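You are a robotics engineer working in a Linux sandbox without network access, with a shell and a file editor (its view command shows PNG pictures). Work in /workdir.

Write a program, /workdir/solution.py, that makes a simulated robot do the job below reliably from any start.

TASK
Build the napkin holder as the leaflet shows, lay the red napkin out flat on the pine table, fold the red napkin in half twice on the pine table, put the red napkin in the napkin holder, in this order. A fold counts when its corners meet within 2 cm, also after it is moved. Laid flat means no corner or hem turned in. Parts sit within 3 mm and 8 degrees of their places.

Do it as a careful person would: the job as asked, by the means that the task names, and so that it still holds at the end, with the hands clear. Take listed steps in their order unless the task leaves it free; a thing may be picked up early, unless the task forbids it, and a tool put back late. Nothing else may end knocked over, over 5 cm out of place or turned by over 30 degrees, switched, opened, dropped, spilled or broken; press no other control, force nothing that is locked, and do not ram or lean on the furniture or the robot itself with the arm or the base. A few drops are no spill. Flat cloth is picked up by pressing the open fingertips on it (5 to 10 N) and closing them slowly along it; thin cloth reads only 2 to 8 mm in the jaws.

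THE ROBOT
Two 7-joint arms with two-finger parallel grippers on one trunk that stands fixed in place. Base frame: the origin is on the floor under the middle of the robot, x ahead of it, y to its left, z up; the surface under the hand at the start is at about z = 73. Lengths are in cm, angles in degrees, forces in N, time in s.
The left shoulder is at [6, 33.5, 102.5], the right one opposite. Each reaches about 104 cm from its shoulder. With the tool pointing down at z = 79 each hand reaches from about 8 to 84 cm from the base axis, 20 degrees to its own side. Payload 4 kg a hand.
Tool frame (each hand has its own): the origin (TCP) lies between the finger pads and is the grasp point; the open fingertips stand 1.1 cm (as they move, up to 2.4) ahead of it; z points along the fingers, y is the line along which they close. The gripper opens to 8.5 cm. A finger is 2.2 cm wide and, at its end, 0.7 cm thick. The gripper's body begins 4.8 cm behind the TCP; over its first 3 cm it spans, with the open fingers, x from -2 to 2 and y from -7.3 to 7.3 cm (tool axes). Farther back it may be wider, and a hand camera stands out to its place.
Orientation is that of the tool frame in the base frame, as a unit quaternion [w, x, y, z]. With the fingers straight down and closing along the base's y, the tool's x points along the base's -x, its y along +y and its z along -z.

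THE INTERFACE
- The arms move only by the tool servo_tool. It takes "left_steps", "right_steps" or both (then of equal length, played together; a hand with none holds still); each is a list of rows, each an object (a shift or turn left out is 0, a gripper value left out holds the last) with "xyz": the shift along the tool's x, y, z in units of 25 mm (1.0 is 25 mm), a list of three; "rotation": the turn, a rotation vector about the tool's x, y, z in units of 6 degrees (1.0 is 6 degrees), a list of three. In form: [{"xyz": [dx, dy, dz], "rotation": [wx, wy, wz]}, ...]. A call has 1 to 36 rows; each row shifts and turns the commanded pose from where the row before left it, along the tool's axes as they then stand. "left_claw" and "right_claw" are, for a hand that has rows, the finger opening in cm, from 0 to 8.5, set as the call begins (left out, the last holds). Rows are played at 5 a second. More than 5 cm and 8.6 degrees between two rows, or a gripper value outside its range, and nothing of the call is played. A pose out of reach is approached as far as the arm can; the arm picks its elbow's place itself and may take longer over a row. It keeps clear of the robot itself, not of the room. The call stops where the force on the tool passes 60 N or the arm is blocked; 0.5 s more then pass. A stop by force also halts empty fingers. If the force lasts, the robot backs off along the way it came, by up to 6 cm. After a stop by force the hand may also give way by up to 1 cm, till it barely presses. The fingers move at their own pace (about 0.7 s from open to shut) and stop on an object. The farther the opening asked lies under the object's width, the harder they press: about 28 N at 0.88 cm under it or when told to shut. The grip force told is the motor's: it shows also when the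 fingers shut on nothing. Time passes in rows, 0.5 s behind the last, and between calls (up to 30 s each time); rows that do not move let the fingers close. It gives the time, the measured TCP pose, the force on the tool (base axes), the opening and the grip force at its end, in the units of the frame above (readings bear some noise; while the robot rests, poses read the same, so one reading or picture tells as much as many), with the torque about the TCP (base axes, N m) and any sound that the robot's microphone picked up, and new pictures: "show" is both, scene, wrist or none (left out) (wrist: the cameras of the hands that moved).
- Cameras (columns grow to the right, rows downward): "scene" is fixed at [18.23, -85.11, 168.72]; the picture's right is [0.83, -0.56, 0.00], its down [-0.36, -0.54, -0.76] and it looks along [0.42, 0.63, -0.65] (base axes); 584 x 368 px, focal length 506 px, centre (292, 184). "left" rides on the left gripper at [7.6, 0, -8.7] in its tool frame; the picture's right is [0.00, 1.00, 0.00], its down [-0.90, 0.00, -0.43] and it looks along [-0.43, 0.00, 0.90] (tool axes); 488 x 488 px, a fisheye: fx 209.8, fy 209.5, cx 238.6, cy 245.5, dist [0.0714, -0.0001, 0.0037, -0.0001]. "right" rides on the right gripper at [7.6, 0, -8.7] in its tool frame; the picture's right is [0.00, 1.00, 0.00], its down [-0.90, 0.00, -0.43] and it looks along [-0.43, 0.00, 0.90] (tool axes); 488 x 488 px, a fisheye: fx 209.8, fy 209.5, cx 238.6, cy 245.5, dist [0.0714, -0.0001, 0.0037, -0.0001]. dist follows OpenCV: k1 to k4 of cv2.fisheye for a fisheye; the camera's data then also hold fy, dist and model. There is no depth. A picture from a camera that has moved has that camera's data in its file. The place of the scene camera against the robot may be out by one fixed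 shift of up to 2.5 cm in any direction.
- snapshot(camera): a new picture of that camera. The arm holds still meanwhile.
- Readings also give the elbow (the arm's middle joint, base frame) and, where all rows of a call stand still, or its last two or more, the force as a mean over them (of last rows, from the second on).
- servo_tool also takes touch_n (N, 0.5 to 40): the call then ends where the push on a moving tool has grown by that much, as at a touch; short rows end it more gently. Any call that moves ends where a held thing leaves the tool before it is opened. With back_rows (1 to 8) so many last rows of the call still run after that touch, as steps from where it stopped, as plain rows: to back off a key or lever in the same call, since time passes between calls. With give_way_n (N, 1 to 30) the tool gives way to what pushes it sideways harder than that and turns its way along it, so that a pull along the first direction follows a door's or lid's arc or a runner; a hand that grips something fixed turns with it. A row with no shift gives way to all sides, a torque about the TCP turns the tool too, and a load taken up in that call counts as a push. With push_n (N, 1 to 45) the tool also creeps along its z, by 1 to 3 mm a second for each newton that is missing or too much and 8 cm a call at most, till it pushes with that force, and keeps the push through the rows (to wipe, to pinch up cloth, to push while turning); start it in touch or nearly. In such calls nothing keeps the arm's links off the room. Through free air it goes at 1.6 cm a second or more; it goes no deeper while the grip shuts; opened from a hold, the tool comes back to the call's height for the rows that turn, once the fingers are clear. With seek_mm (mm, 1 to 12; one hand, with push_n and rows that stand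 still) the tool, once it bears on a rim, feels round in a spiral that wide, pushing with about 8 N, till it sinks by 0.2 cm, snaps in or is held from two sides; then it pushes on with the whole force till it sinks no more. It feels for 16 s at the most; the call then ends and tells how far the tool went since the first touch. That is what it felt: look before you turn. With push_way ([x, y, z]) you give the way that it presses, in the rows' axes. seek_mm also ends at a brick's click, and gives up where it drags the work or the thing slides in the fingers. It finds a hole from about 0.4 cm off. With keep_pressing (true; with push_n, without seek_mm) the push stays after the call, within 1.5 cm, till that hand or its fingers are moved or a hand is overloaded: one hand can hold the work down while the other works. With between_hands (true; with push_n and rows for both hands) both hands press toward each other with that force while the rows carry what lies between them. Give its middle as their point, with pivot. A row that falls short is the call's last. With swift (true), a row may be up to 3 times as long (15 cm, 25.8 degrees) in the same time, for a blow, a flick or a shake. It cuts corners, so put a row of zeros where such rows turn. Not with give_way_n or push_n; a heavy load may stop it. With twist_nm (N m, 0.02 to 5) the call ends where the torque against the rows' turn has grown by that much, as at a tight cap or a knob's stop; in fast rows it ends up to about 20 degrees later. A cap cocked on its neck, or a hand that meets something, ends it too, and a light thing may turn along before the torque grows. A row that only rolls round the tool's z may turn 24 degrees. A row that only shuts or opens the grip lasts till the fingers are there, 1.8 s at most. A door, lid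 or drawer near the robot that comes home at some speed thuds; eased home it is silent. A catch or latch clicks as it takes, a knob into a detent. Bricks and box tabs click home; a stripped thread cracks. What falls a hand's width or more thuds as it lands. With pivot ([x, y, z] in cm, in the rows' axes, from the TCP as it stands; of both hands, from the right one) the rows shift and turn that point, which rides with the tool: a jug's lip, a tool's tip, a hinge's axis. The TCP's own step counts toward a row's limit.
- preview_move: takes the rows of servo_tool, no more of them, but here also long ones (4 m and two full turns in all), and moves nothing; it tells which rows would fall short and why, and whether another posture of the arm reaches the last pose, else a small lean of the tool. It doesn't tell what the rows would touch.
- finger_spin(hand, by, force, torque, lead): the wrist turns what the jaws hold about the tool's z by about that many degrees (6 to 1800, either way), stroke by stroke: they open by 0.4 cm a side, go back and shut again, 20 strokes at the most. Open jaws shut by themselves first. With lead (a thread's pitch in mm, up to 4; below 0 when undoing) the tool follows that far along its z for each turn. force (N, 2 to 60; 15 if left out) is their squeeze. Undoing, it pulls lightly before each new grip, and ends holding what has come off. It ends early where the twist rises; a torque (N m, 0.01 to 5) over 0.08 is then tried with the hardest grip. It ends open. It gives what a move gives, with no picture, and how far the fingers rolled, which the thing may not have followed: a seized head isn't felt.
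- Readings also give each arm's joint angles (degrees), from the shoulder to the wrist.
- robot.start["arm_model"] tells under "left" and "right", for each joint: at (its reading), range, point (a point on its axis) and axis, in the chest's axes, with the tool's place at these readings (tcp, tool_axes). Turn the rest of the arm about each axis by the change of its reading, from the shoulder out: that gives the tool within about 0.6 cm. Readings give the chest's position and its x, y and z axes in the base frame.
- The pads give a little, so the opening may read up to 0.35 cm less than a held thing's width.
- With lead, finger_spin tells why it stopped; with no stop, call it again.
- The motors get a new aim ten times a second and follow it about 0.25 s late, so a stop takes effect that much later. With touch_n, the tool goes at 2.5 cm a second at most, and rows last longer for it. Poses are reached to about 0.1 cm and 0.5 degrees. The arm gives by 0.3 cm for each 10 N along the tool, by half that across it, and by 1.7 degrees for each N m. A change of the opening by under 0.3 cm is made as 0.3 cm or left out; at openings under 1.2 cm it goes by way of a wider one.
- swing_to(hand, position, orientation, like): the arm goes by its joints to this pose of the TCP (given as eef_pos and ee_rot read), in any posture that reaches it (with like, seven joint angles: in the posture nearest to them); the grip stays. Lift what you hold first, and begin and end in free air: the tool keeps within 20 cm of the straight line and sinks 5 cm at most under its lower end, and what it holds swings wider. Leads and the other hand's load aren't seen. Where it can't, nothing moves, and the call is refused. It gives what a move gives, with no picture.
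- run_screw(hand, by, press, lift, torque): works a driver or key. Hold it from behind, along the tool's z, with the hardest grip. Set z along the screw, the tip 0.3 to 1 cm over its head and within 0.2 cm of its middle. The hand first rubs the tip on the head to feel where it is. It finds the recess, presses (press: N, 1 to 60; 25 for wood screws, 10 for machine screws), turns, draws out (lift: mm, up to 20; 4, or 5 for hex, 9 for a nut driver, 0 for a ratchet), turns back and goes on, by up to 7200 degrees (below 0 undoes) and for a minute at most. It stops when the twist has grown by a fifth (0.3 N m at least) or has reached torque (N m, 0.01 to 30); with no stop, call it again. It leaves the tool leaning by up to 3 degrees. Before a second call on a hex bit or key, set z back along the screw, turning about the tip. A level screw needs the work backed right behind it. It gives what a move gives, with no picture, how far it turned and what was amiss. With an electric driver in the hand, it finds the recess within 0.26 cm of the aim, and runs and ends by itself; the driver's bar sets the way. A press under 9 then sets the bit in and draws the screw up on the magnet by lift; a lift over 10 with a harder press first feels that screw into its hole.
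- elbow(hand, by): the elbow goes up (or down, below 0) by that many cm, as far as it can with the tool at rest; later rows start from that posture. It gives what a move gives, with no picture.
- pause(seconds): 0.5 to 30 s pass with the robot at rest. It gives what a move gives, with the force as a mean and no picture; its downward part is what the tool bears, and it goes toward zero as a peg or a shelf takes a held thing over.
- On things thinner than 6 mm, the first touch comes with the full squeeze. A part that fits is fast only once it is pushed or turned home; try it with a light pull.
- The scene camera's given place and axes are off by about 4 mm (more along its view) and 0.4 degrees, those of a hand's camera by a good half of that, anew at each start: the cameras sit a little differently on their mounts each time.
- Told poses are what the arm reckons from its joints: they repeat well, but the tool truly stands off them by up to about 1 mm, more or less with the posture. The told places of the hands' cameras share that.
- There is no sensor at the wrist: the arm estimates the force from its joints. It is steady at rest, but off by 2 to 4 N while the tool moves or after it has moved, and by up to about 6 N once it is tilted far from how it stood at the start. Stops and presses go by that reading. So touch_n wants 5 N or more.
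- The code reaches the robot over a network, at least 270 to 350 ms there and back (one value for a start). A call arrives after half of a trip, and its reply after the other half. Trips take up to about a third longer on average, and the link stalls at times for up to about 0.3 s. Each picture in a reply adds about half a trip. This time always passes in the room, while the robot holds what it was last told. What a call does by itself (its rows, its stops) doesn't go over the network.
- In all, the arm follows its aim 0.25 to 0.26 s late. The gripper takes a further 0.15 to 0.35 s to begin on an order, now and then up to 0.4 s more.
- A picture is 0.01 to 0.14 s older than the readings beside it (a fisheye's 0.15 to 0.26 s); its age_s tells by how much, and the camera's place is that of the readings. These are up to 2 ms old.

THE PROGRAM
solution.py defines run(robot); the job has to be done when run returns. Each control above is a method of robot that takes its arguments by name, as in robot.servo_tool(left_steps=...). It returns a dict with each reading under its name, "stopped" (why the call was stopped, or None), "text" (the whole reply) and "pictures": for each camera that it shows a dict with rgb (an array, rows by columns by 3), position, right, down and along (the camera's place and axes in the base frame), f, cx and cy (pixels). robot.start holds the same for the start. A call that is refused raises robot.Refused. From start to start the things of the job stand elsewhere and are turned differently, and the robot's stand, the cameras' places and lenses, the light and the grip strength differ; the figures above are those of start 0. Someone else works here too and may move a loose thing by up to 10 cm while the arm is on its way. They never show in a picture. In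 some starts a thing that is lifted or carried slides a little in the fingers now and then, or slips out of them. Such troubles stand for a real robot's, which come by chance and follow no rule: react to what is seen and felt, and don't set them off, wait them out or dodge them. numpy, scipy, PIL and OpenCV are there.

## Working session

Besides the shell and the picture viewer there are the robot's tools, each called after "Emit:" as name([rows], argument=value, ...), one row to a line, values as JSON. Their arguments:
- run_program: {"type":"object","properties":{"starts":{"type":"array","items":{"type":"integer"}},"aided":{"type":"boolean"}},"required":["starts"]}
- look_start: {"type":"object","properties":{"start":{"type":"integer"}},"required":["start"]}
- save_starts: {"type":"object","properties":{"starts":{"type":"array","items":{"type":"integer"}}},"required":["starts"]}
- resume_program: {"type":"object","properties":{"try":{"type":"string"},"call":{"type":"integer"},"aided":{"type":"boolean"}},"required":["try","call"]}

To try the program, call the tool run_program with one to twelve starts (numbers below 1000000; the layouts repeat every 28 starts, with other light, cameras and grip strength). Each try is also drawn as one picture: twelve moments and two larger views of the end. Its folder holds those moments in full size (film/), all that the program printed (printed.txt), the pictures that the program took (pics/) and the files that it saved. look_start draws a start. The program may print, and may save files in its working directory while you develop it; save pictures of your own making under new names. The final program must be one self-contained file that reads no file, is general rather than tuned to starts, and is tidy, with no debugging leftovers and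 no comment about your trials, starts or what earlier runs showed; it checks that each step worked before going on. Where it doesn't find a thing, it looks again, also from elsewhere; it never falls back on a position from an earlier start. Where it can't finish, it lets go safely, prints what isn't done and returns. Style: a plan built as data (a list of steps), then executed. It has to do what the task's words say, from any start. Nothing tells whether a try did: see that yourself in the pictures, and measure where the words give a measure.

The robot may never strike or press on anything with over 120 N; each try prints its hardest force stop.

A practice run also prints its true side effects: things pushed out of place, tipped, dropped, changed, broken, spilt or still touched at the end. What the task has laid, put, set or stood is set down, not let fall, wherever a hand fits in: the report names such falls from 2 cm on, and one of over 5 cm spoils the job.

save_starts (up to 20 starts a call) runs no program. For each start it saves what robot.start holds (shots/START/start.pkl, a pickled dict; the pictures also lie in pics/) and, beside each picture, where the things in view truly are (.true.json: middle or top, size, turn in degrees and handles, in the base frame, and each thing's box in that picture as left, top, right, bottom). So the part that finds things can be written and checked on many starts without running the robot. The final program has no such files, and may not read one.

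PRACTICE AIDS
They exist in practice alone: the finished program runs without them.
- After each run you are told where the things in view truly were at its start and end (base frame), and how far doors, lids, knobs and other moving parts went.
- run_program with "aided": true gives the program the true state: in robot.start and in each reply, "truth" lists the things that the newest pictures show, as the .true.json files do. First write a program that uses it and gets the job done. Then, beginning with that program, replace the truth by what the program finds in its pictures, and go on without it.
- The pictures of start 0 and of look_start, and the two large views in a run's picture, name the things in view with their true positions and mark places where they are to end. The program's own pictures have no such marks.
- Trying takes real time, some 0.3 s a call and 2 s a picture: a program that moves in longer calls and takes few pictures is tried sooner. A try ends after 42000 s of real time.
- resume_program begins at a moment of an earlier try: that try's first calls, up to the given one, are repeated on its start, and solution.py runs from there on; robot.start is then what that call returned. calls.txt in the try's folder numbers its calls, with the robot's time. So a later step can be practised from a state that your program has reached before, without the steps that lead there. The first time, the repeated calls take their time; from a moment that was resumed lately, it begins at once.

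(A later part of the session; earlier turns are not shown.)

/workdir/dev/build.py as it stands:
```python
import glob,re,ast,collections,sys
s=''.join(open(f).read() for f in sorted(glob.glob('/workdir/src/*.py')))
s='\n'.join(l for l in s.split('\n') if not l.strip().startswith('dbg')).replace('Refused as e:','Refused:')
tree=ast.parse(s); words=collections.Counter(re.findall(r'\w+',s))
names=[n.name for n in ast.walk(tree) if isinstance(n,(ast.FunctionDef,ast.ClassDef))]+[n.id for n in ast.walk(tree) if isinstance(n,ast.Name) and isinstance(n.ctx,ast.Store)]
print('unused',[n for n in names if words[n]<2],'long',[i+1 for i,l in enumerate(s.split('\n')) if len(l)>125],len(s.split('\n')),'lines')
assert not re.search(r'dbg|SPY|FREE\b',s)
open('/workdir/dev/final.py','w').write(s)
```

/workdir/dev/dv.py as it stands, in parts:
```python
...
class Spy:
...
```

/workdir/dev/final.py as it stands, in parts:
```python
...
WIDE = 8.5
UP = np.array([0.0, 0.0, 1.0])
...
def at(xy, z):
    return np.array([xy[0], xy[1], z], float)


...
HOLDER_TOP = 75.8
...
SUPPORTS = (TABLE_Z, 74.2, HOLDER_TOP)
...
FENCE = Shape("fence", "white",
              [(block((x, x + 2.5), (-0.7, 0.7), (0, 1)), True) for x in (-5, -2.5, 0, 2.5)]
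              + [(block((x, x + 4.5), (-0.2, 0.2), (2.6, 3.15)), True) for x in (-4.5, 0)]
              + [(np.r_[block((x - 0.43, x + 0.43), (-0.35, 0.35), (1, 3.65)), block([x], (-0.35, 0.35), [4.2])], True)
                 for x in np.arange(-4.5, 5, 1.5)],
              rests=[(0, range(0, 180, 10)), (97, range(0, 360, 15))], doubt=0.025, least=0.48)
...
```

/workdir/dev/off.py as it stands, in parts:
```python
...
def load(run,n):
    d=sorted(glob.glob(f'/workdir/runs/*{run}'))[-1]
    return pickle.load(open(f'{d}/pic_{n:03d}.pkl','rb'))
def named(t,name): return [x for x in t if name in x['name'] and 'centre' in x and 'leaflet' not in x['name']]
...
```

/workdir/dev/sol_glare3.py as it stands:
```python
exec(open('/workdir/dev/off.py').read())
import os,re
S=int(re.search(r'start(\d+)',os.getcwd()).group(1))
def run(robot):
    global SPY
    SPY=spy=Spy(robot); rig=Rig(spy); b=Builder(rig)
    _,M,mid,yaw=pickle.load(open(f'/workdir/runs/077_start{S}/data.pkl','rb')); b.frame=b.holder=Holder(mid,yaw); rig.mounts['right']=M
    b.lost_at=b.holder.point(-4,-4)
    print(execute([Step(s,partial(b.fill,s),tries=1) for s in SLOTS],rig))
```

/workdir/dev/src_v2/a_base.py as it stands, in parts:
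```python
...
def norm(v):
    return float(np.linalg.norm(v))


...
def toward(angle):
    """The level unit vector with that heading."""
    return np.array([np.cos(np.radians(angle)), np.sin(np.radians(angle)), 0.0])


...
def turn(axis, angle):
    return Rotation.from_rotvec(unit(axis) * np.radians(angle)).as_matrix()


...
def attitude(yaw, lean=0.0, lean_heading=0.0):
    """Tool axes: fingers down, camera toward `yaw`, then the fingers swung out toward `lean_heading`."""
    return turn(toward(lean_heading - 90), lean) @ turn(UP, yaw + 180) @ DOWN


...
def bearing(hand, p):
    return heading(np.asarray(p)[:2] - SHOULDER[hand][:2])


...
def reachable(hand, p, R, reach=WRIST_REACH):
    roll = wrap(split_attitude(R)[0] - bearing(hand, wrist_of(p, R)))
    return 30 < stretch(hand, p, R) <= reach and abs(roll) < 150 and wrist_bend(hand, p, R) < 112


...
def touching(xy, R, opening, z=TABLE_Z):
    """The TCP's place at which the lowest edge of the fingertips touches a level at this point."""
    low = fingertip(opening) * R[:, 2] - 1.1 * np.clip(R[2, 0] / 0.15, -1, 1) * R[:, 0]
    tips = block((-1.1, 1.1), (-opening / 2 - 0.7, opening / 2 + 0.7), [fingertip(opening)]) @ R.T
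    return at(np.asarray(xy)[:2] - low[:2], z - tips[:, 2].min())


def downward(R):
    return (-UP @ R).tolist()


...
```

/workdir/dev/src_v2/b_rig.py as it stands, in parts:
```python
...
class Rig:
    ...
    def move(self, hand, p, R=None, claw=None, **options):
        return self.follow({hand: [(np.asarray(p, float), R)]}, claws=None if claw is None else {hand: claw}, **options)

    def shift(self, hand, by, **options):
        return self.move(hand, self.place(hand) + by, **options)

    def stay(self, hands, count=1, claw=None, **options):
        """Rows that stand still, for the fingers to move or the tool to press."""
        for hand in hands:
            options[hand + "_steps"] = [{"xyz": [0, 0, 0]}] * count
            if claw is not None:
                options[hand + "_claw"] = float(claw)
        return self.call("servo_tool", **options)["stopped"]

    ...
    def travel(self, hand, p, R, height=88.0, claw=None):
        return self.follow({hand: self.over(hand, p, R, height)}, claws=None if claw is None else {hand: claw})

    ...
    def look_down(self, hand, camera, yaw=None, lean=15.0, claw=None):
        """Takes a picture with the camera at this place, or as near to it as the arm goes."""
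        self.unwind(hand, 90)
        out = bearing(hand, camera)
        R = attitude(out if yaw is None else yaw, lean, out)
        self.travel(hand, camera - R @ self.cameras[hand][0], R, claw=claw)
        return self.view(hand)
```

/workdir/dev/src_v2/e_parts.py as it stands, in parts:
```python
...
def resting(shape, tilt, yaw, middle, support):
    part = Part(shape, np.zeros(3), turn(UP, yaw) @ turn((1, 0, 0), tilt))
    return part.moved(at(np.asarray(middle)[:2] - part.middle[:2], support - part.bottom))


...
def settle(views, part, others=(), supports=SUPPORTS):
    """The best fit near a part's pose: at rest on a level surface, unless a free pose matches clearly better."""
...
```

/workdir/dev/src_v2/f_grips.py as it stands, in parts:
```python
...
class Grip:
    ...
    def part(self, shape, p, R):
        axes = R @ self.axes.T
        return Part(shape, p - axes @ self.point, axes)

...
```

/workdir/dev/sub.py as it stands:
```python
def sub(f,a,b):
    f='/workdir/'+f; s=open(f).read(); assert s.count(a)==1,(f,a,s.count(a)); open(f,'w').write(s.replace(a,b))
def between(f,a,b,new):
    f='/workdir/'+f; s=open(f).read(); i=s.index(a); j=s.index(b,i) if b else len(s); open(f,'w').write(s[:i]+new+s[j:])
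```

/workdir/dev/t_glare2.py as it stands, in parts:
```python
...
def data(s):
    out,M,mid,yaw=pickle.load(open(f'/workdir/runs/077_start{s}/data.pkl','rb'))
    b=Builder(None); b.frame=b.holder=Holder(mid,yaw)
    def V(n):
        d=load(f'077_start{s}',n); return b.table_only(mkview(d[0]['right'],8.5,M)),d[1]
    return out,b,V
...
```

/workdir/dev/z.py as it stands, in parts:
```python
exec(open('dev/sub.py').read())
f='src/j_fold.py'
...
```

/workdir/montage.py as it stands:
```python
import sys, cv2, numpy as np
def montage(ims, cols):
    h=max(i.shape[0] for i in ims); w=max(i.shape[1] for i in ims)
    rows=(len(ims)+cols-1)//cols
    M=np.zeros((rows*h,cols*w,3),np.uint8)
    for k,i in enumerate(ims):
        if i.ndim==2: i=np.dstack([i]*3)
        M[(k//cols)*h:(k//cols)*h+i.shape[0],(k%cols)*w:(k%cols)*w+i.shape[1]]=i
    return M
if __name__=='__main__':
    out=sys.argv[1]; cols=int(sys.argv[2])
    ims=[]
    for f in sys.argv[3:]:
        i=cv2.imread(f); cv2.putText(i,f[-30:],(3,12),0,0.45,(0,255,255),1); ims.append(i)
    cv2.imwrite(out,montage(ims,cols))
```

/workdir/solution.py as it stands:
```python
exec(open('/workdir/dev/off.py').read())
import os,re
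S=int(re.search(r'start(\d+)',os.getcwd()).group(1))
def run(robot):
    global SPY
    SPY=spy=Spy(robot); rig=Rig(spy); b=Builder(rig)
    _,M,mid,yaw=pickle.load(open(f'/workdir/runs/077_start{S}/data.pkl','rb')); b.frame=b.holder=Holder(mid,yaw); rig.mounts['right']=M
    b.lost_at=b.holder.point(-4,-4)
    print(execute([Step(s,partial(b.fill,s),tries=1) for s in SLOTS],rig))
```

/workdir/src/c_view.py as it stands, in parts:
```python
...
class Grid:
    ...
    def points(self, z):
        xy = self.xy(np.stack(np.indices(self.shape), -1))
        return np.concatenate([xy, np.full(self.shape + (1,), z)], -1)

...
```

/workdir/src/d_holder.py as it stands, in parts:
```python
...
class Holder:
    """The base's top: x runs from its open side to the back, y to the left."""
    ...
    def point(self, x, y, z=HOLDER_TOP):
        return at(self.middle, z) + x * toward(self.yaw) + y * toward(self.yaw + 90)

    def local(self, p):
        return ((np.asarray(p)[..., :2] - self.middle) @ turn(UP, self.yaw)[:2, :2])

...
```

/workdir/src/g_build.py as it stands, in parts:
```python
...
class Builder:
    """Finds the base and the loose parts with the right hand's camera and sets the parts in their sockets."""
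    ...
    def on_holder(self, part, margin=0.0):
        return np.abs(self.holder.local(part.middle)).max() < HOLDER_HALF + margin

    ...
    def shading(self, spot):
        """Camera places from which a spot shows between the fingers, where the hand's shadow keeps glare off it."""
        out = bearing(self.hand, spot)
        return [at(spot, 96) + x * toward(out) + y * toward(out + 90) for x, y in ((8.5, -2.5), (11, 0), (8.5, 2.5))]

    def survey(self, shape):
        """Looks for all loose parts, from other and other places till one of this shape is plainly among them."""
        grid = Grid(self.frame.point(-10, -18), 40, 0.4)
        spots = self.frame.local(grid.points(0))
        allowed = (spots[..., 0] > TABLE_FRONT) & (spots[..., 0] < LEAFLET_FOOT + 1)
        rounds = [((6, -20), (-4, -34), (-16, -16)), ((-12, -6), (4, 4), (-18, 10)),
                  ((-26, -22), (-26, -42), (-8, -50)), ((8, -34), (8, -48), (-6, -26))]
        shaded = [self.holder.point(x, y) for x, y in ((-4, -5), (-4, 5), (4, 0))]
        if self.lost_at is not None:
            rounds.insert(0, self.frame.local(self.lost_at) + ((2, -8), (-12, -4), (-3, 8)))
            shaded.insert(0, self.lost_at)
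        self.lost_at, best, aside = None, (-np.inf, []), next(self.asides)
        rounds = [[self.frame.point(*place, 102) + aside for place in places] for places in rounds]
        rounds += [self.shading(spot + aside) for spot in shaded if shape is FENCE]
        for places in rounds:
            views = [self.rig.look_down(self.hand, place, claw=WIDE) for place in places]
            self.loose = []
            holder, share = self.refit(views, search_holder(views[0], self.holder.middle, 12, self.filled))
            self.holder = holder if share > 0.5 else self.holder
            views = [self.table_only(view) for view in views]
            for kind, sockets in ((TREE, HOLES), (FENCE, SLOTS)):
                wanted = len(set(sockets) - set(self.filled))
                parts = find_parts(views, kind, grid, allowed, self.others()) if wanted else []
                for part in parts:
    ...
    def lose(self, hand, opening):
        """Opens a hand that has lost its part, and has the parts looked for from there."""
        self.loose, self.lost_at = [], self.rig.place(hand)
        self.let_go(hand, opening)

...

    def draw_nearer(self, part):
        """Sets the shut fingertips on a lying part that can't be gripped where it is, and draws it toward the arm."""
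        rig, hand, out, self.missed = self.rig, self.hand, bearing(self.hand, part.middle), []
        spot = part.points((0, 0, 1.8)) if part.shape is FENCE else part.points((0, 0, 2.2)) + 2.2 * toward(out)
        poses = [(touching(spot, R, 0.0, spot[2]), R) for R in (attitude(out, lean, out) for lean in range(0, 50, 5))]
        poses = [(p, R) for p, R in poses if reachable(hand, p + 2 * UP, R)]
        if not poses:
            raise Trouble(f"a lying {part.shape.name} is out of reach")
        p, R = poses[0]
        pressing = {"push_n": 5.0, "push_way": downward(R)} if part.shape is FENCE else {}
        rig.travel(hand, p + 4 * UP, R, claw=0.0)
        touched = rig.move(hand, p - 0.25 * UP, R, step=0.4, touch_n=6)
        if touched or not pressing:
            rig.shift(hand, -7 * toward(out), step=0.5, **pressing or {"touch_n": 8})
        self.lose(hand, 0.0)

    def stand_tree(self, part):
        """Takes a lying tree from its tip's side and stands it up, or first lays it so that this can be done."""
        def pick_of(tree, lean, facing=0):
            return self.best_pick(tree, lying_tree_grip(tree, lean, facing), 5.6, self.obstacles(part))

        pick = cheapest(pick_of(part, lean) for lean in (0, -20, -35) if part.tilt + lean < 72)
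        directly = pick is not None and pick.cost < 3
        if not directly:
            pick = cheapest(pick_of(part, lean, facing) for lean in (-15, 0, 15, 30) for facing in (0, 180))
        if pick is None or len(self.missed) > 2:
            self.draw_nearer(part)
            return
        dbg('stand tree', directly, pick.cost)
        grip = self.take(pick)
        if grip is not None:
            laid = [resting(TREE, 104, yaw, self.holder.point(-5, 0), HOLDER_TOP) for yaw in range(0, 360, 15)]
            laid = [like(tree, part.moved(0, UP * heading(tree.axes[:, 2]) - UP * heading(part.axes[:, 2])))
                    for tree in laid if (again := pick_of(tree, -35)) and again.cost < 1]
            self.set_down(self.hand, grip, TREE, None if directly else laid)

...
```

```bash
cd /workdir && d=$(ls -d runs/* | tail -1); cat $d/printed.txt; grep ">>" $d/log.txt | cut -c1-260
```

```text
[]
   >> STEP back
   >> survey [0.1, 0.1, 0.0] y0 t0/0 m0.92 [0.2, 0.0, 0.0] y0 t0/0 m0.88 [0.1, 0.0, 0.0] y0 t0/0 m0.87 [0.1, -0.0, -0.0] y0 t104/104 m0.71 [0.2, -0.1, 0.0] y-0 t0/0 m0.81 [20.4, -14.0, -2.7] y58 t97/0 m0.72 [0.2, -0.1, 0.0] y0 t0/0 m0.70
   >> back lean 30 3.1 180 0 0 0
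   >> close [0.1, -0.2, 0.0] y1 t0/0 m0.70
   >> level rise 0.02
   >> holder [0.04 0.03 0.06] 0.76
   >> inserted drawn 0.0 [0.01 0.07 0.25] None
   >> level rise 0.21
   >> holder [-0.01 -0.07 -0.13] 0.89
   >> inserted drawn 0.0 [-0.02 -0.    0.04] None
   >> inspect 0.81
   >> stands back [0.17 0.11 0.  ] 0.74 5 0.79
   >> STEP left
   >> left lean 10 3.1 0 0 0 0
   >> close [0.2, -0.0, 0.0] y0 t0/0 m0.69
   >> level rise 0.01
   >> holder [-0.08 -0.07 -0.18] 0.96
   >> inserted drawn 0.0 [-0.04 -0.03  0.02] None
   >> inspect 0.88
   >> stands left [0.01 0.09 0.  ] 0.7 5 0.76
   >> STEP right
   >> close [12.3, -36.5, -2.0] y-87 t0/0 m0.10
   >> close [13.6, -36.7, -0.8] y88 t0/0 m0.22
   >> survey [0.1, 0.0, 0.0] y0 t0/0 m0.91 [0.1, 0.0, 0.0] y0 t0/0 m0.89 [-0.0, -0.0, 0.0] y0 t0/0 m0.89 [-0.0, -0.0, -0.0] y0 t104/104 m0.85 [13.4, -36.9, -3.5] y69 t97/0 m0.40
   >> survey [0.0, 0.0, 0.0] y0 t0/0 m0.90 [0.1, 0.1, 0.0] y0 t0/0 m0.87 [0.1, -0.1, 0.0] y0 t0/0 m0.40 [-31.9, 6.2, -2.0] y-88 t33/0 m0.57
   >> survey [0.0, 0.0, 0.0] y0 t0/0 m0.92 [-0.1, 0.0, -0.0] y0 t0/0 m0.89 [0.1, 0.1, 0.0] y0 t0/0 m0.88 [-0.1, -0.1, -0.0] y0 t104/104 m0.58
   >> survey [0.1, -0.0, 0.0] y0 t0/0 m0.91 [0.0, -0.1, -0.0] y0 t104/104 m0.90 [0.2, 0.0, 0.0] y0 t0/0 m0.53 [0.1, -0.5, 1.6] y0 t0/0 m0.51 [8.6, -32.2, -2.1] y-7 t26/0 m0.49
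   >> survey [0.1, 0.1, 0.0] y0 t0/0 m0.86 [0.1, 0.0, -0.0] y0 t104/104 m0.68 [9.1, -37.3, -2.0] y4 t0/0 m0.74
   >> right lean 20 3.1 180 8 0 0
   >> close [8.5, -32.4, -2.0] y-2 t0/0 m0.27
   >> close [9.5, -32.3, 0.3] y3 t18/0 m0.33
   >> survey [0.1, 0.1, 0.0] y0 t0/0 m0.87 [0.0, 0.0, 0.0] y0 t0/0 m0.86 [0.1, 0.0, -0.0] y0 t104/104 m0.85 [0.1, 0.1, 0.0] y0 t0/0 m0.82 [9.4, -32.3, -0.7] y-2 t54/0 m0.52
   >> survey [0.1, -0.0, 0.0] y0 t0/0 m0.89 [0.0, 0.0, 0.0] y0 t0/0 m0.87 [0.1, -0.1, -0.0] y0 t104/104 m0.64 [11.2, -36.4, -1.3] y50 t68/0 m0.77
   >> close [11.2, -36.1, -3.5] y31 t97/0 m0.52
   >> close [11.3, -36.3, -3.5] y46 t97/0 m0.07
   >> survey [0.1, 0.0, 0.0] y0 t0/0 m0.89 [0.0, -0.0, 0.0] y0 t0/0 m0.88 [0.0, -0.0, -0.0] y0 t104/104 m0.87 [0.1, -0.0, 0.0] y0 t0/0 m0.84
   >> survey [0.1, 0.1, 0.0] y0 t0/0 m0.90 [0.0, 0.1, 0.0] y0 t0/0 m0.89 [0.1, -0.0, -0.0] y0 t104/104 m0.62 [11.5, -38.6, -3.5] y33 t97/0 m0.48
   >> survey [0.1, 0.1, 0.0] y0 t0/0 m0.90 [0.0, 0.0, 0.0] y0 t0/0 m0.88 [-0.0, 0.1, -0.0] y0 t0/0 m0.88 [0.0, -0.0, -0.0] y0 t104/104 m0.84
   >> survey [0.1, -0.0, 0.0] y0 t0/0 m0.90 [0.0, -0.1, -0.0] y0 t104/104 m0.89 [0.2, 0.0, 0.0] y0 t0/0 m0.53 [0.1, -0.1, 0.0] y0 t0/0 m0.51
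   >> survey [0.1, 0.0, -0.0] y0 t104/104 m0.75 [0.5, -11.4, -0.0] y0 t104/104 m0.57 [0.1, -0.1, 0.0] y0 t97/97 m0.74
   >> close [0.1, -0.1, 0.0] y0 t97/97 m0.34
   >> close [0.2, -0.2, 0.0] y2 t97/97 m0.43
   >> same [0.2, -0.1, 0.0] y1 t97/97 m0.43
   >> right lean 0 3.1 180 0 0 0
   >> close [-1.6, 0.9, 1.0] y1 t17/0 m0.57
   >> same [-0.5, 0.4, -0.0] y-1 t0/0 m0.53
   >> level rise -0.02
   >> holder [-0.06  0.   -0.07] 0.97
   >> inserted drawn 0.0 [0.06 0.1  0.4 ] None
   >> level rise -0.11
   >> holder [-0.04 -0.09  0.02] 0.96
   >> inserted drawn 0.0 [0.11 0.13 0.4 ] None
   >> level rise -0.04
   >> holder [ 0.05 -0.07  0.03] 0.96
   >> inserted drawn 0.0 [0.1  0.06 0.53] None
   >> level rise -0.09
   >> holder [ 0.04 -0.09  0.28] 0.97
   >> inserted drawn 0.0 [0.07 0.07 0.72] None
   >> right lean 0 3.1 0 0 0 0
   >> close [-0.0, -0.0, -0.0] y-0 t0/0 m0.84
   >> level rise -0.02
   >> holder [ 0.01  0.03 -0.01] 0.98
   >> inserted drawn 0.0 [-0.01 -0.02  0.01] None
   >> inspect 0.73
   >> stands right [0. 0. 0.] 0.61 9 0.64
```

```bash
cd /workdir && python - <<'EOF'
s=open('src/g_build.py').read()
a=s.index("        rounds = [((6, -20)"); b=s.index("        for places in rounds:\n")+len("        for places in rounds:\n")
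s=s[:a]+'''        rounds, best = self.rounds(shape), (-np.inf, [])
        self.lost_at = None
        for places in rounds:
'''+s[b:]
s=s.replace('''    def survey(self, shape):''','''    def rounds(self, shape):
        """Sets of camera places from which to look for a part, beginning where one was lost."""
        aside, lost = next(self.asides), self.lost_at

        def high(*places):
            return [[self.frame.point(*place, 102) + aside for place in places]]

        def shaded(*spots):
            return [self.shading(spot + aside) for spot in spots if shape is FENCE]

        near = [] if lost is None else high(*self.frame.local(lost) + ((2, -8), (-12, -4), (-3, 8))) + shaded(lost)
        return (near + high((6, -20), (-4, -34), (-16, -16)) + high((-12, -6), (4, 4), (-18, 10))
                + shaded(self.holder.point(-4, -5), self.holder.point(-4, 5), self.holder.point(4, 0))
                + high((-26, -22), (-26, -42), (-8, -50)) + high((8, -34), (8, -48), (-6, -26)))

    def survey(self, shape):''')
open('src/g_build.py','w').write(s)
EOF
sed -i 's/for s in SLOTS\]/for s in ["back"]]/' dev/sol_glare3.py; sed -i 's/    b.lost_at=/    b.filled=[]; b.lost_at=/' dev/sol_glare3.py; sed -i 's/\["back"\]/SLOTS/' dev/sol_glare3.py; cp dev/sol_glare3.py solution.py; python dev/build.py
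```

```text
unused [] long [] 2207 lines
```

Emit:
resume_program(try="077_start1145", call=43, aided=true)

```text
start 1145: the program ran to its end; ended at 325 s after 115 calls; force stops 0; side effects: none; picture: runs/081_start1145/film.png
truly, at the start (base frame, cm): napkin holder middle [63.3, -0.6, 75.0], turned -87.0 degrees; long picket fence middle [73.6, -23.9, 76.3], turned 28.0 degrees; long picket fence middle [60.3, -22.9, 76.3], turned 100.0 degrees; long picket fence middle [66.5, -23.2, 76.3], turned -87.0 degrees; turned green tree middle [70.1, -38.4, 74.3], turned -170.0 degrees; turned green tree middle [61.2, -36.3, 76.2], turned 165.0 degrees; turned green tree middle [54.5, -19.2, 77.4], turned -30.0 degrees; turned green tree middle [45.9, -25.3, 76.2], turned 12.0 degrees; red napkin middle [67.9, 32.5, 74.5], its own corners [[70.3, 36.4, 73.1], [75.3, 29.3, 73.4], [72.6, 20.1, 73.1], [56.8, 39.3, 73.1]], 34% lying open; pine table top [61.2, -22.0, 73.0], turned -87.0 degrees; napkin holder top [63.3, -0.6, 75.8], turned -87.0 degrees; brown project board middle [63.7, -8.8, 73.6], turned -87.0 degrees
truly, at the end (base frame, cm): napkin holder middle [63.5, -0.8, 75.0], turned -88.0 degrees; long picket fence middle [63.9, -11.9, 77.1], turned 2.0 degrees; long picket fence middle [63.0, 10.4, 77.1], turned 2.0 degrees; long picket fence middle [74.7, -0.3, 77.1], turned -88.0 degrees; turned green tree middle [70.1, -38.4, 74.3], turned -170.0 degrees; turned green tree middle [61.2, -36.3, 76.2], turned 165.0 degrees; turned green tree middle [54.5, -19.2, 77.4], turned -30.0 degrees; turned green tree middle [45.9, -25.3, 76.2], turned 12.0 degrees; red napkin middle [67.9, 32.5, 74.5], its own corners [[70.3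, 36.4, 73.1], [75.3, 29.3, 73.4], [72.6, 20.1, 73.1], [56.8, 39.3, 73.1]], 34% lying open; pine table top [61.2, -22.0, 73.0], turned -87.0 degrees; napkin holder top [63.5, -0.8, 75.8], turned -88.0 degrees; brown project board middle [63.7, -8.8, 73.6], turned -87.0 degrees; napkin holder leaflet middle [91.4, -16.5, 86.3], turned -87.0 degrees
[]
```

Emit:
resume_program(try="077_start1106", call=63, aided=true)

```text
start 1106: the program ran to its end; ended at 381 s after 119 calls; force stops 0; side effects: none; picture: runs/082_start1106/film.png
truly, at the start (base frame, cm): napkin holder middle [65.2, -10.3, 75.0], turned -88.0 degrees; long picket fence middle [78.3, -29.6, 76.3], turned 93.0 degrees; long picket fence middle [73.2, -32.8, 76.3], turned -88.0 degrees; long picket fence middle [68.0, -33.0, 76.3], turned -88.0 degrees; turned green tree middle [62.8, -35.7, 77.4], turned 69.0 degrees; turned green tree middle [68.9, -44.1, 76.2], turned 151.0 degrees; turned green tree middle [54.5, -36.5, 77.4], turned 168.0 degrees; turned green tree middle [48.9, -35.6, 76.2], turned 84.0 degrees; red napkin middle [67.3, 22.0, 74.9], its own corners [[70.7, 26.0, 73.1], [73.5, 18.5, 73.3], [69.5, 11.4, 73.1], [58.7, 30.3, 73.3]], 31% lying open; pine table top [62.8, -31.7, 73.0], turned -88.0 degrees; napkin holder top [65.2, -10.3, 75.8], turned -88.0 degrees; brown project board middle [65.4, -18.6, 73.6], turned -88.0 degrees
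truly, at the end (base frame, cm): napkin holder middle [65.5, -10.5, 75.0], turned -87.0 degrees; long picket fence middle [66.0, -21.6, 77.1], turned -177.0 degrees; long picket fence middle [65.0, 0.7, 77.1], turned 3.0 degrees; long picket fence middle [76.7, -10.0, 77.1], turned 93.0 degrees; turned green tree middle [62.8, -35.7, 77.4], turned 69.0 degrees; turned green tree middle [68.9, -44.1, 76.2], turned 151.0 degrees; turned green tree middle [54.6, -36.5, 77.4], turned 168.0 degrees; turned green tree middle [48.9, -35.6, 76.2], turned 84.0 degrees; red napkin middle [67.3, 22.0, 74.9], its own corners [[70.7, 26.0, 73.1], [73.5, 18.5, 73.3], [69.5, 11.4, 73.1], [58.7, 30.3, 73.3]], 31% lying open; pine table top [62.8, -31.7, 73.0], turned -88.0 degrees; napkin holder top [65.5, -10.5, 75.8], turned -87.0 degrees; brown project board middle [65.5, -18.6, 73.6], turned -88.0 degrees; napkin holder leaflet middle [92.0, -17.2, 86.3], turned -87.0 degrees; carton leaflet middle [64.6, 74.8, 86.3], turned -88.0 degrees
[]
```

```bash
cd /workdir && cp dev/final_v2.py solution.py; for d in $(ls -d runs/* | tail -2); do echo $d; cat $d/printed.txt; grep ">>" $d/log.txt | grep -v "holder\|level\|inspect" | sed 's/\[-\?0\.[0-2], -\?0\.[0-2], -\?0\.0\]/ok/g' | cut -c1-220; done
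```

```text
runs/081_start1145
[]
   >> STEP back
   >> survey ok y0 t0/0 m0.93 ok y0 t0/0 m0.87 ok y0 t0/0 m0.82 ok y0 t104/104 m0.72 ok y1 t0/0 m0.79 [18.5, -12.2, -0.4] y56 t123/0 m0.76 ok y0 t0/0 m0.64
   >> back lean 30 3.1 0 0 0 0
   >> close ok y0 t0/0 m0.71
   >> inserted drawn 0.0 [-0.04  0.01 -0.  ] None
   >> stands back [0.16 0.04 0.  ] 0.73 2 0.79
   >> STEP left
   >> left lean 10 3.1 0 0 0 0
   >> close [0.1, -0.3, 0.0] y1 t0/0 m0.52
   >> close [0.2, -0.3, 0.0] y-0 t0/0 m0.65
   >> inserted drawn 0.0 [-0.03  0.02 -0.01] None
   >> stands left [-0.06  0.14  0.  ] 0.67 4 0.72
   >> STEP right
   >> survey ok y0 t0/0 m0.90 ok y0 t104/104 m0.90 ok y0 t0/0 m0.89 ok y0 t0/0 m0.50 [1.0, 3.0, -2.3] y2 t97/0 m0.56
   >> survey ok y0 t104/104 m0.90 [4.0, -12.6, -0.7] y5 t24/0 m0.58
   >> survey ok y0 t0/0 m0.93 ok y0 t0/0 m0.91 ok y0 t0/0 m0.90 ok y0 t104/104 m0.86 [13.4, -37.1, -3.5] y70 t97/0 m0.51
   >> survey ok y0 t0/0 m0.90 ok y0 t0/0 m0.88 [0.1, -11.6, -0.0] y0 t104/104 m0.50 [-27.2, -2.8, 1.1] y-26 t86/0 m0.56
   >> survey ok y0 t0/0 m0.84 ok y0 t104/104 m0.67 ok y0 t0/0 m0.79
   >> right lean 0 3.1 0 0 0 0
   >> close [-0.1, -0.1, -0.7] y0 t19/0 m0.49
   >> same ok y0 t0/0 m0.47
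   >> inserted drawn 0.0 [ 0.01  0.01 -0.01] None
   >> stands right [0.03 0.06 0.  ] 0.65 6 0.67
runs/082_start1106
[]
   >> STEP back
   >> survey ok y0 t0/0 m0.88 ok y0 t0/0 m0.85 ok y0 t0/0 m0.85 ok y0 t0/0 m0.84 [0.4, -0.1, 0.0] y1 t0/0 m0.75 [-6.6, -6.8, -0.4] y22 t5/97 m0.48 [-5.2, -7.2, -1.6] y48 t97/97 m0.48
   >> back lean 30 3.1 180 0 0 0
   >> close [0.0, 0.1, 0.6] y1 t4/0 m0.85
   >> inserted drawn 0.0 [-0.03  0.06 -0.01] None
   >> stands back [0.19 0.16 0.  ] 0.61 6 0.64
   >> STEP left
   >> close [-4.9, -7.4, 1.5] y56 t0/97 m0.47
   >> close [-3.4, -5.7, 1.5] y38 t0/97 m0.49
   >> survey ok y0 t0/0 m0.88 ok y0 t0/0 m0.87 ok y0 t0/0 m0.86 ok y0 t0/0 m0.83 [0.3, -0.0, 0.0] y-0 t0/0 m0.56 [0.2, 0.8, -0.1] y-10 t12/97 m0.56
   >> survey ok y0 t0/0 m0.88 ok y0 t0/0 m0.86 ok y0 t0/0 m0.83 ok y0 t0/0 m0.81 ok y2 t97/97 m0.63 [0.4, -0.1, 0.0] y1 t0/0 m0.58
   >> close ok y1 t97/97 m0.69
   >> left lean 0 3.1 180 0 0 0
   >> close ok y0 t0/0 m0.64
   >> inserted drawn 0.0 [-0.    0.02 -0.02] None
   >> stands left [-0.01  0.14  0.  ] 0.69 5 0.73
   >> STEP right
   >> right lean 0 3.1 180 2 0 0
   >> close ok y0 t0/0 m0.77
   >> inserted drawn 0.0 [ 0.09 -0.01 -0.01] None
   >> stands right [-0.02  0.15  0.  ] 0.76 5 0.79
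```

```bash
cd /workdir && cat > solution.py <<'EOF'
exec(open('/workdir/dev/off.py').read())
def run(robot):
    global SPY
    SPY=spy=Spy(robot); rig=Rig(spy); b=Builder(rig)
    _,M,mid,yaw=pickle.load(open('/workdir/runs/077_start1106/data.pkl','rb')); b.frame=b.holder=Holder(mid,yaw); rig.mounts['right']=M
    def state(tag):
        spy.snapshot(camera='scene'); f=min(named(spy.truth,'fence'),key=lambda x:norm(np.array(x['centre'][:2])-mid))
        print(tag,f['centre'],named(spy.truth,'napkin holder')[0]['centre']); return f
    f=state('start')
    b.draw_nearer(resting(FENCE,97,0,b.holder.point(5,4),HOLDER_TOP)); state('phantom')
    b.draw_nearer(resting(FENCE,97,f['yaw'],f['centre'],HOLDER_TOP)); state('real')
EOF
```

```text
(no output)
```

Emit:
resume_program(try="077_start1106", call=63, aided=true)

```text
start 1106: the program ran to its end; ended at 144 s after 13 calls; force stops 0; side effects: none; picture: runs/083_start1106/film.png
truly, at the start (base frame, cm): napkin holder middle [65.2, -10.3, 75.0], turned -88.0 degrees; long picket fence middle [78.3, -29.6, 76.3], turned 93.0 degrees; long picket fence middle [73.2, -32.8, 76.3], turned -88.0 degrees; long picket fence middle [68.0, -33.0, 76.3], turned -88.0 degrees; turned green tree middle [62.8, -35.7, 77.4], turned 69.0 degrees; turned green tree middle [68.9, -44.1, 76.2], turned 151.0 degrees; turned green tree middle [54.5, -36.5, 77.4], turned 168.0 degrees; turned green tree middle [48.9, -35.6, 76.2], turned 84.0 degrees; red napkin middle [67.3, 22.0, 74.9], its own corners [[70.7, 26.0, 73.1], [73.5, 18.5, 73.3], [69.5, 11.4, 73.1], [58.7, 30.3, 73.3]], 31% lying open; pine table top [62.8, -31.7, 73.0], turned -88.0 degrees; napkin holder top [65.2, -10.3, 75.8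], turned -88.0 degrees; brown project board middle [65.4, -18.6, 73.6], turned -88.0 degrees
truly, at the end (base frame, cm): napkin holder middle [65.2, -10.3, 75.0], turned -88.0 degrees; long picket fence middle [78.3, -29.6, 76.3], turned 93.0 degrees; long picket fence middle [59.3, -12.2, 76.4], turned 72.0 degrees; long picket fence middle [68.0, -33.0, 76.3], turned -88.0 degrees; turned green tree middle [62.8, -35.7, 77.4], turned 69.0 degrees; turned green tree middle [68.9, -44.1, 76.2], turned 151.0 degrees; turned green tree middle [54.5, -36.5, 77.4], turned 168.0 degrees; turned green tree middle [48.9, -35.6, 76.2], turned 84.0 degrees; red napkin middle [67.3, 22.0, 74.9], its own corners [[70.7, 26.0, 73.1], [73.5, 18.5, 73.3], [69.5, 11.4, 73.1], [58.7, 30.3, 73.3]], 31% lying open; pine table top [62.8, -31.7, 73.0], turned -88.0 degrees; napkin holder top [65.2, -10.3, 75.8], turned -88.0 degrees; brown project board middle [65.4, -18.6, 73.6], turned -88.0 degrees; napkin holder leaflet middle [92.0, -17.2, 86.3], turned -87.0 degrees; carton leaflet middle [64.6, 74.8, 86.3], turned -88.0 degrees
start [59.9, -12.4, 76.4] [65.2, -10.3, 75.0]
phantom [59.9, -12.4, 76.4] [65.2, -10.3, 75.0]
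real [59.3, -12.2, 76.4] [65.2, -10.3, 75.0]
```

```bash
cd /workdir && cp solution.py dev/sol_draw.py; cp dev/final_v2.py solution.py; d=$(ls -d runs/* | tail -1); grep "touch_n\|push_n" $d/log.txt | cut -c1-260
```

```text
4 servo {'right_steps': 11, 'touch_n': 6} t 126.1 real 10  | r [69.92, -6.18, 78.56] w 0.0 g 16.6 F [0.2, 0.6, 0.5] T [0.02, -0.01, 0.1] j [26, 68, 12, 38, -11, 75, 4]
9 servo {'right_steps': 11, 'touch_n': 6} t 135.6 real 26 stopped in row 11 (right hand): the force on the tool changed by as much as was asked; the | r [59.79, -12.42, 79.59] w 0.0 g 16.4 F [-0.6, 1.1, 1.1] T [-0.18, -0.12, 0.02] j [27, 51, 12, 76, -12, 54, 8
10 servo {'right_steps': 15, 'push_n': 5.0, 'push_way': [0.0, 0.0, 1.0]} t 139.5 real 35  | r [53.25, -14.89, 78.16] w 0.0 g 16.3 F [2.0, 1.5, 3.1] T [0.1, -0.02, -0.06] j [28, 45, 11, 94, -12, 43, 10]
```

```bash
cd /workdir && python - <<'EOF'
exec(open('dev/sub.py').read())
sub('src/g_build.py','''        pressing = {"push_n": 5.0, "push_way": downward(R)} if part.shape is FENCE else {}
''','')
sub('src/g_build.py','''        if touched or not pressing:
            rig.shift(hand, -7 * toward(out), step=0.5, **pressing or {"touch_n": 8})
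''','''        if part.shape is TREE:
            rig.shift(hand, -7 * toward(out), step=0.5, touch_n=8)
        elif touched:
            rig.stay([hand], 5, push_n=5.0, push_way=downward(R))
            rig.shift(hand, -7 * toward(out), step=0.5, push_n=5.0, push_way=downward(R))
''')
EOF
cp dev/sol_draw.py solution.py
```

```text
(no output)
```

Emit:
resume_program(try="077_start1106", call=63, aided=true)

```text
start 1106: the program ran to its end; ended at 146 s after 14 calls; force stops 0; side effects: none; picture: runs/084_start1106/film.png
truly, at the start (base frame, cm): napkin holder middle [65.2, -10.3, 75.0], turned -88.0 degrees; long picket fence middle [78.3, -29.6, 76.3], turned 93.0 degrees; long picket fence middle [73.2, -32.8, 76.3], turned -88.0 degrees; long picket fence middle [68.0, -33.0, 76.3], turned -88.0 degrees; turned green tree middle [62.8, -35.7, 77.4], turned 69.0 degrees; turned green tree middle [68.9, -44.1, 76.2], turned 151.0 degrees; turned green tree middle [54.5, -36.5, 77.4], turned 168.0 degrees; turned green tree middle [48.9, -35.6, 76.2], turned 84.0 degrees; red napkin middle [67.3, 22.0, 74.9], its own corners [[70.7, 26.0, 73.1], [73.5, 18.5, 73.3], [69.5, 11.4, 73.1], [58.7, 30.3, 73.3]], 31% lying open; pine table top [62.8, -31.7, 73.0], turned -88.0 degrees; napkin holder top [65.2, -10.3, 75.8], turned -88.0 degrees; brown project board middle [65.4, -18.6, 73.6], turned -88.0 degrees
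truly, at the end (base frame, cm): napkin holder middle [65.2, -10.3, 75.0], turned -88.0 degrees; long picket fence middle [78.3, -29.6, 76.3], turned 93.0 degrees; long picket fence middle [59.8, -12.4, 76.4], turned 70.0 degrees; long picket fence middle [68.0, -33.0, 76.3], turned -88.0 degrees; turned green tree middle [62.8, -35.7, 77.4], turned 69.0 degrees; turned green tree middle [68.9, -44.1, 76.2], turned 151.0 degrees; turned green tree middle [54.5, -36.5, 77.4], turned 168.0 degrees; turned green tree middle [48.9, -35.6, 76.2], turned 84.0 degrees; red napkin middle [67.3, 22.0, 74.9], its own corners [[70.7, 26.0, 73.1], [73.5, 18.5, 73.3], [69.5, 11.4, 73.1], [58.7, 30.3, 73.3]], 31% lying open; pine table top [62.8, -31.7, 73.0], turned -88.0 degrees; napkin holder top [65.2, -10.3, 75.8], turned -88.0 degrees; brown project board middle [65.4, -18.6, 73.6], turned -88.0 degrees; napkin holder leaflet middle [92.0, -17.2, 86.3], turned -87.0 degrees; carton leaflet middle [64.6, 74.8, 86.3], turned -88.0 degrees
start [59.9, -12.4, 76.4] [65.2, -10.3, 75.0]
phantom [59.9, -12.4, 76.4] [65.2, -10.3, 75.0]
real [59.8, -12.4, 76.4] [65.2, -10.3, 75.0]
```

```bash
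cd /workdir && cp dev/final_v2.py solution.py; d=$(ls -d runs/* | tail -1); grep "touch_n\|push_n" $d/log.txt | cut -c1-260
```

```text
4 servo {'right_steps': 11, 'touch_n': 6} t 126.1 real 9  | r [69.92, -6.18, 78.56] w 0.0 g 16.6 F [0.2, 0.6, 0.5] T [0.02, -0.01, 0.1] j [26, 68, 12, 38, -11, 75, 4]
9 servo {'right_steps': 11, 'touch_n': 6} t 135.6 real 25 stopped in row 11 (right hand): the force on the tool changed by as much as was asked; the | r [59.79, -12.42, 79.59] w 0.0 g 16.4 F [-0.6, 1.1, 1.1] T [-0.18, -0.12, 0.02] j [27, 51, 12, 76, -12, 54, 8
10 servo {'push_n': 5.0, 'push_way': [0.0, 0.0, 1.0], 'right_steps': 5} t 137.5 real 30  | r [59.81, -12.37, 79.58] w 0.0 g 15.8 F [-1.6, -0.4, 5.3] T [-0.09, -0.18, -0.02] j [27, 51, 12, 76, -12, 54, 8]
11 servo {'right_steps': 15, 'push_n': 5.0, 'push_way': [0.0, 0.0, 1.0]} t 141.3 real 41  | r [53.4, -14.8, 78.17] w 0.0 g 15.8 F [4.3, 1.5, 5.7] T [0.23, 0.13, 0.08] j [28, 45, 11, 94, -12, 43, 10]
```

```bash
cd /workdir && python - <<'EOF'
s=open('src/g_build.py').read()
a=s.index("    def draw_nearer"); b=s.index("    def stand_tree")
s=s[:a]+'''    def draw_nearer(self, part):
        """Sets the shut fingertips behind a lying part that can't be gripped, and draws it nearer, short of the holder."""
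        rig, hand, out = self.rig, self.hand, bearing(self.hand, part.middle)
        self.loose, self.missed = [], []
        obstacles = self.obstacles()
        obstacles = obstacles[obstacles[:, 2] > max(part.bottom, SUPPORTS[1]) + 0.5]
        outline, obstacles = ((points - part.middle) @ turn(UP, out) for points in (part.points(part.shape.corners), obstacles))
        in_way = obstacles[(obstacles[:, 0] < 0) & (np.abs(obstacles[:, 1]) < outline[:, 1].max()), 0]
        pull = np.clip(outline[:, 0].min() - in_way.max(initial=-99) + 2, 2.5, 7)
        if part.shape is FENCE:
            spot = at(part.middle, part.bottom + 0.3) + (outline[np.abs(outline[:, 1]) < 1.6, 0].max() + 1.5) * toward(out)
        else:
            spot = part.points((0, 0, 2.2)) + 2.2 * toward(out)
        poses = [(touching(spot, R, 0.0, spot[2]), R) for R in (attitude(out, lean, out) for lean in range(0, 50, 5))]
        poses = [(p, R) for p, R in poses if reachable(hand, p + 2 * UP, R)]
        if not poses:
            self.mistaken.append(part.middle)
            return
        p, R = poses[0]
        rig.travel(hand, p + 4 * UP, R, claw=0.0)
        rig.move(hand, p, R, step=0.4, touch_n=6)
        rig.shift(hand, 0.1 * UP - pull * toward(out), step=0.5, touch_n=8)
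        self.lose(hand, 0.0)

'''+s[b:]
open('src/g_build.py','w').write(s)
EOF
python - <<'EOF'
s=open('/workdir/dev/sol_draw.py').read()
s=s.replace("    b.draw_nearer(resting(FENCE,97,f['yaw'],f['centre'],HOLDER_TOP)); state('real')","    vs=[rig.look_down('right',p,claw=WIDE) for p in b.shading(f['centre'])]; part=settle(vs,resting(FENCE,97,f['yaw'],f['centre'],HOLDER_TOP),(),[HOLDER_TOP]); print(cmp(part,spy.truth))\n    b.draw_nearer(part); state('real')")
open('/workdir/solution.py','w').write(s)
EOF
python dev/build.py
```

```text
unused [] long [1243] 2215 lines
```

Emit:
resume_program(try="077_start1106", call=63, aided=true)

```text
start 1106: the program ran to its end; ended at 155 s after 20 calls; force stops 0; side effects: none; picture: runs/085_start1106/film.png
truly, at the start (base frame, cm): napkin holder middle [65.2, -10.3, 75.0], turned -88.0 degrees; long picket fence middle [78.3, -29.6, 76.3], turned 93.0 degrees; long picket fence middle [73.2, -32.8, 76.3], turned -88.0 degrees; long picket fence middle [68.0, -33.0, 76.3], turned -88.0 degrees; turned green tree middle [62.8, -35.7, 77.4], turned 69.0 degrees; turned green tree middle [68.9, -44.1, 76.2], turned 151.0 degrees; turned green tree middle [54.5, -36.5, 77.4], turned 168.0 degrees; turned green tree middle [48.9, -35.6, 76.2], turned 84.0 degrees; red napkin middle [67.3, 22.0, 74.9], its own corners [[70.7, 26.0, 73.1], [73.5, 18.5, 73.3], [69.5, 11.4, 73.1], [58.7, 30.3, 73.3]], 31% lying open; pine table top [62.8, -31.7, 73.0], turned -88.0 degrees; napkin holder top [65.2, -10.3, 75.8], turned -88.0 degrees; brown project board middle [65.4, -18.6, 73.6], turned -88.0 degrees
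truly, at the end (base frame, cm): napkin holder middle [65.2, -10.3, 75.0], turned -88.0 degrees; long picket fence middle [78.3, -29.6, 76.3], turned 93.0 degrees; long picket fence middle [54.2, -12.8, 76.4], turned 83.0 degrees; long picket fence middle [68.0, -33.0, 76.3], turned -88.0 degrees; turned green tree middle [62.8, -35.7, 77.4], turned 69.0 degrees; turned green tree middle [68.9, -44.1, 76.2], turned 151.0 degrees; turned green tree middle [54.5, -36.5, 77.4], turned 168.0 degrees; turned green tree middle [48.9, -35.6, 76.2], turned 84.0 degrees; red napkin middle [67.3, 22.0, 74.9], its own corners [[70.7, 26.0, 73.1], [73.5, 18.5, 73.3], [69.5, 11.4, 73.1], [58.7, 30.3, 73.3]], 31% lying open; pine table top [62.8, -31.7, 73.0], turned -88.0 degrees; napkin holder top [65.2, -10.3, 75.8], turned -88.0 degrees; brown project board middle [65.4, -18.6, 73.6], turned -88.0 degrees; napkin holder leaflet middle [92.0, -17.2, 86.3], turned -87.0 degrees; carton leaflet middle [64.6, 74.8, 86.3], turned -88.0 degrees
start [59.9, -12.4, 76.4] [65.2, -10.3, 75.0]
phantom [59.9, -12.4, 76.4] [65.2, -10.3, 75.0]
[-0.1, -0.1, 0.0] y0 t97/97 m0.89
real [54.2, -12.8, 76.4] [65.2, -10.3, 75.0]
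```

```bash
cd /workdir && cp dev/final_v2.py solution.py; d=$(ls -d runs/* | tail -1); grep "touch_n\|push_n" $d/log.txt | cut -c1-260
```

```text
4 servo {'right_steps': 11, 'touch_n': 6} t 126.3 real 9  | r [76.75, -3.4, 78.58] w 0.0 g 16.6 F [0.3, 0.7, -0.4] T [0.01, -0.04, 0.07] j [25, 73, 11, 27, -11, 70, 3]
5 servo {'right_steps': 15, 'touch_n': 8} t 130.2 real 14  | r [70.23, -6.1, 78.7] w 0.0 g 16.5 F [1.3, 0.7, -0.1] T [0.15, 0.04, 0.0] j [28, 60, 12, 58, -13, 53, 8]
16 servo {'right_steps': 10, 'touch_n': 6} t 146.7 real 37  | r [64.26, -10.86, 78.48] w 0.0 g 16.6 F [-0.6, 0.4, 1.3] T [0.06, -0.03, 0.1] j [26, 57, 12, 64, -12, 60, 8]
17 servo {'right_steps': 15, 'touch_n': 8} t 150.6 real 44  | r [57.62, -13.39, 78.5] w 0.0 g 16.3 F [0.5, 0.3, -0.1] T [0.18, 0.15, 0.09] j [27, 49, 12, 83, -11, 50, 9]
```

```bash
cd /workdir && python - <<'EOF'
exec(open('dev/sub.py').read())
f='src/g_build.py'
sub(f,'''        obstacles = self.obstacles()
        obstacles = obstacles[obstacles[:, 2] > max(part.bottom, SUPPORTS[1]) + 0.5]
        outline, obstacles = ((points - part.middle) @ turn(UP, out) for points in (part.points(part.shape.corners), obstacles))
''','''        obstacles = self.obstacles()
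        obstacles = (obstacles[obstacles[:, 2] > max(part.bottom, SUPPORTS[1]) + 0.5] - part.middle) @ turn(UP, out)
        outline = (part.points(part.shape.corners) - part.middle) @ turn(UP, out)
''')
sub(f,"+ 2, 2.5, 7)","+ 2, 2.5, 4 if self.on_holder(part) else 7)")
EOF
python dev/build.py && cp dev/final.py solution.py && cp dev/final.py dev/final_v3.py && rm -rf dev/src_v3 && cp -r src dev/src_v3 && python -c "import solution" && diff dev/final_v2.py solution.py | grep -c '^[<>]'; grep -n "open(\|pickle\|truth\|print(" solution.py
```

```text
unused [] long [] 2215 lines
64
2199:            print(f"{step.name}: {trouble}")
2214:    print("Not done: " + "; ".join(step.name for step in undone) if undone else "All steps are done.")
```

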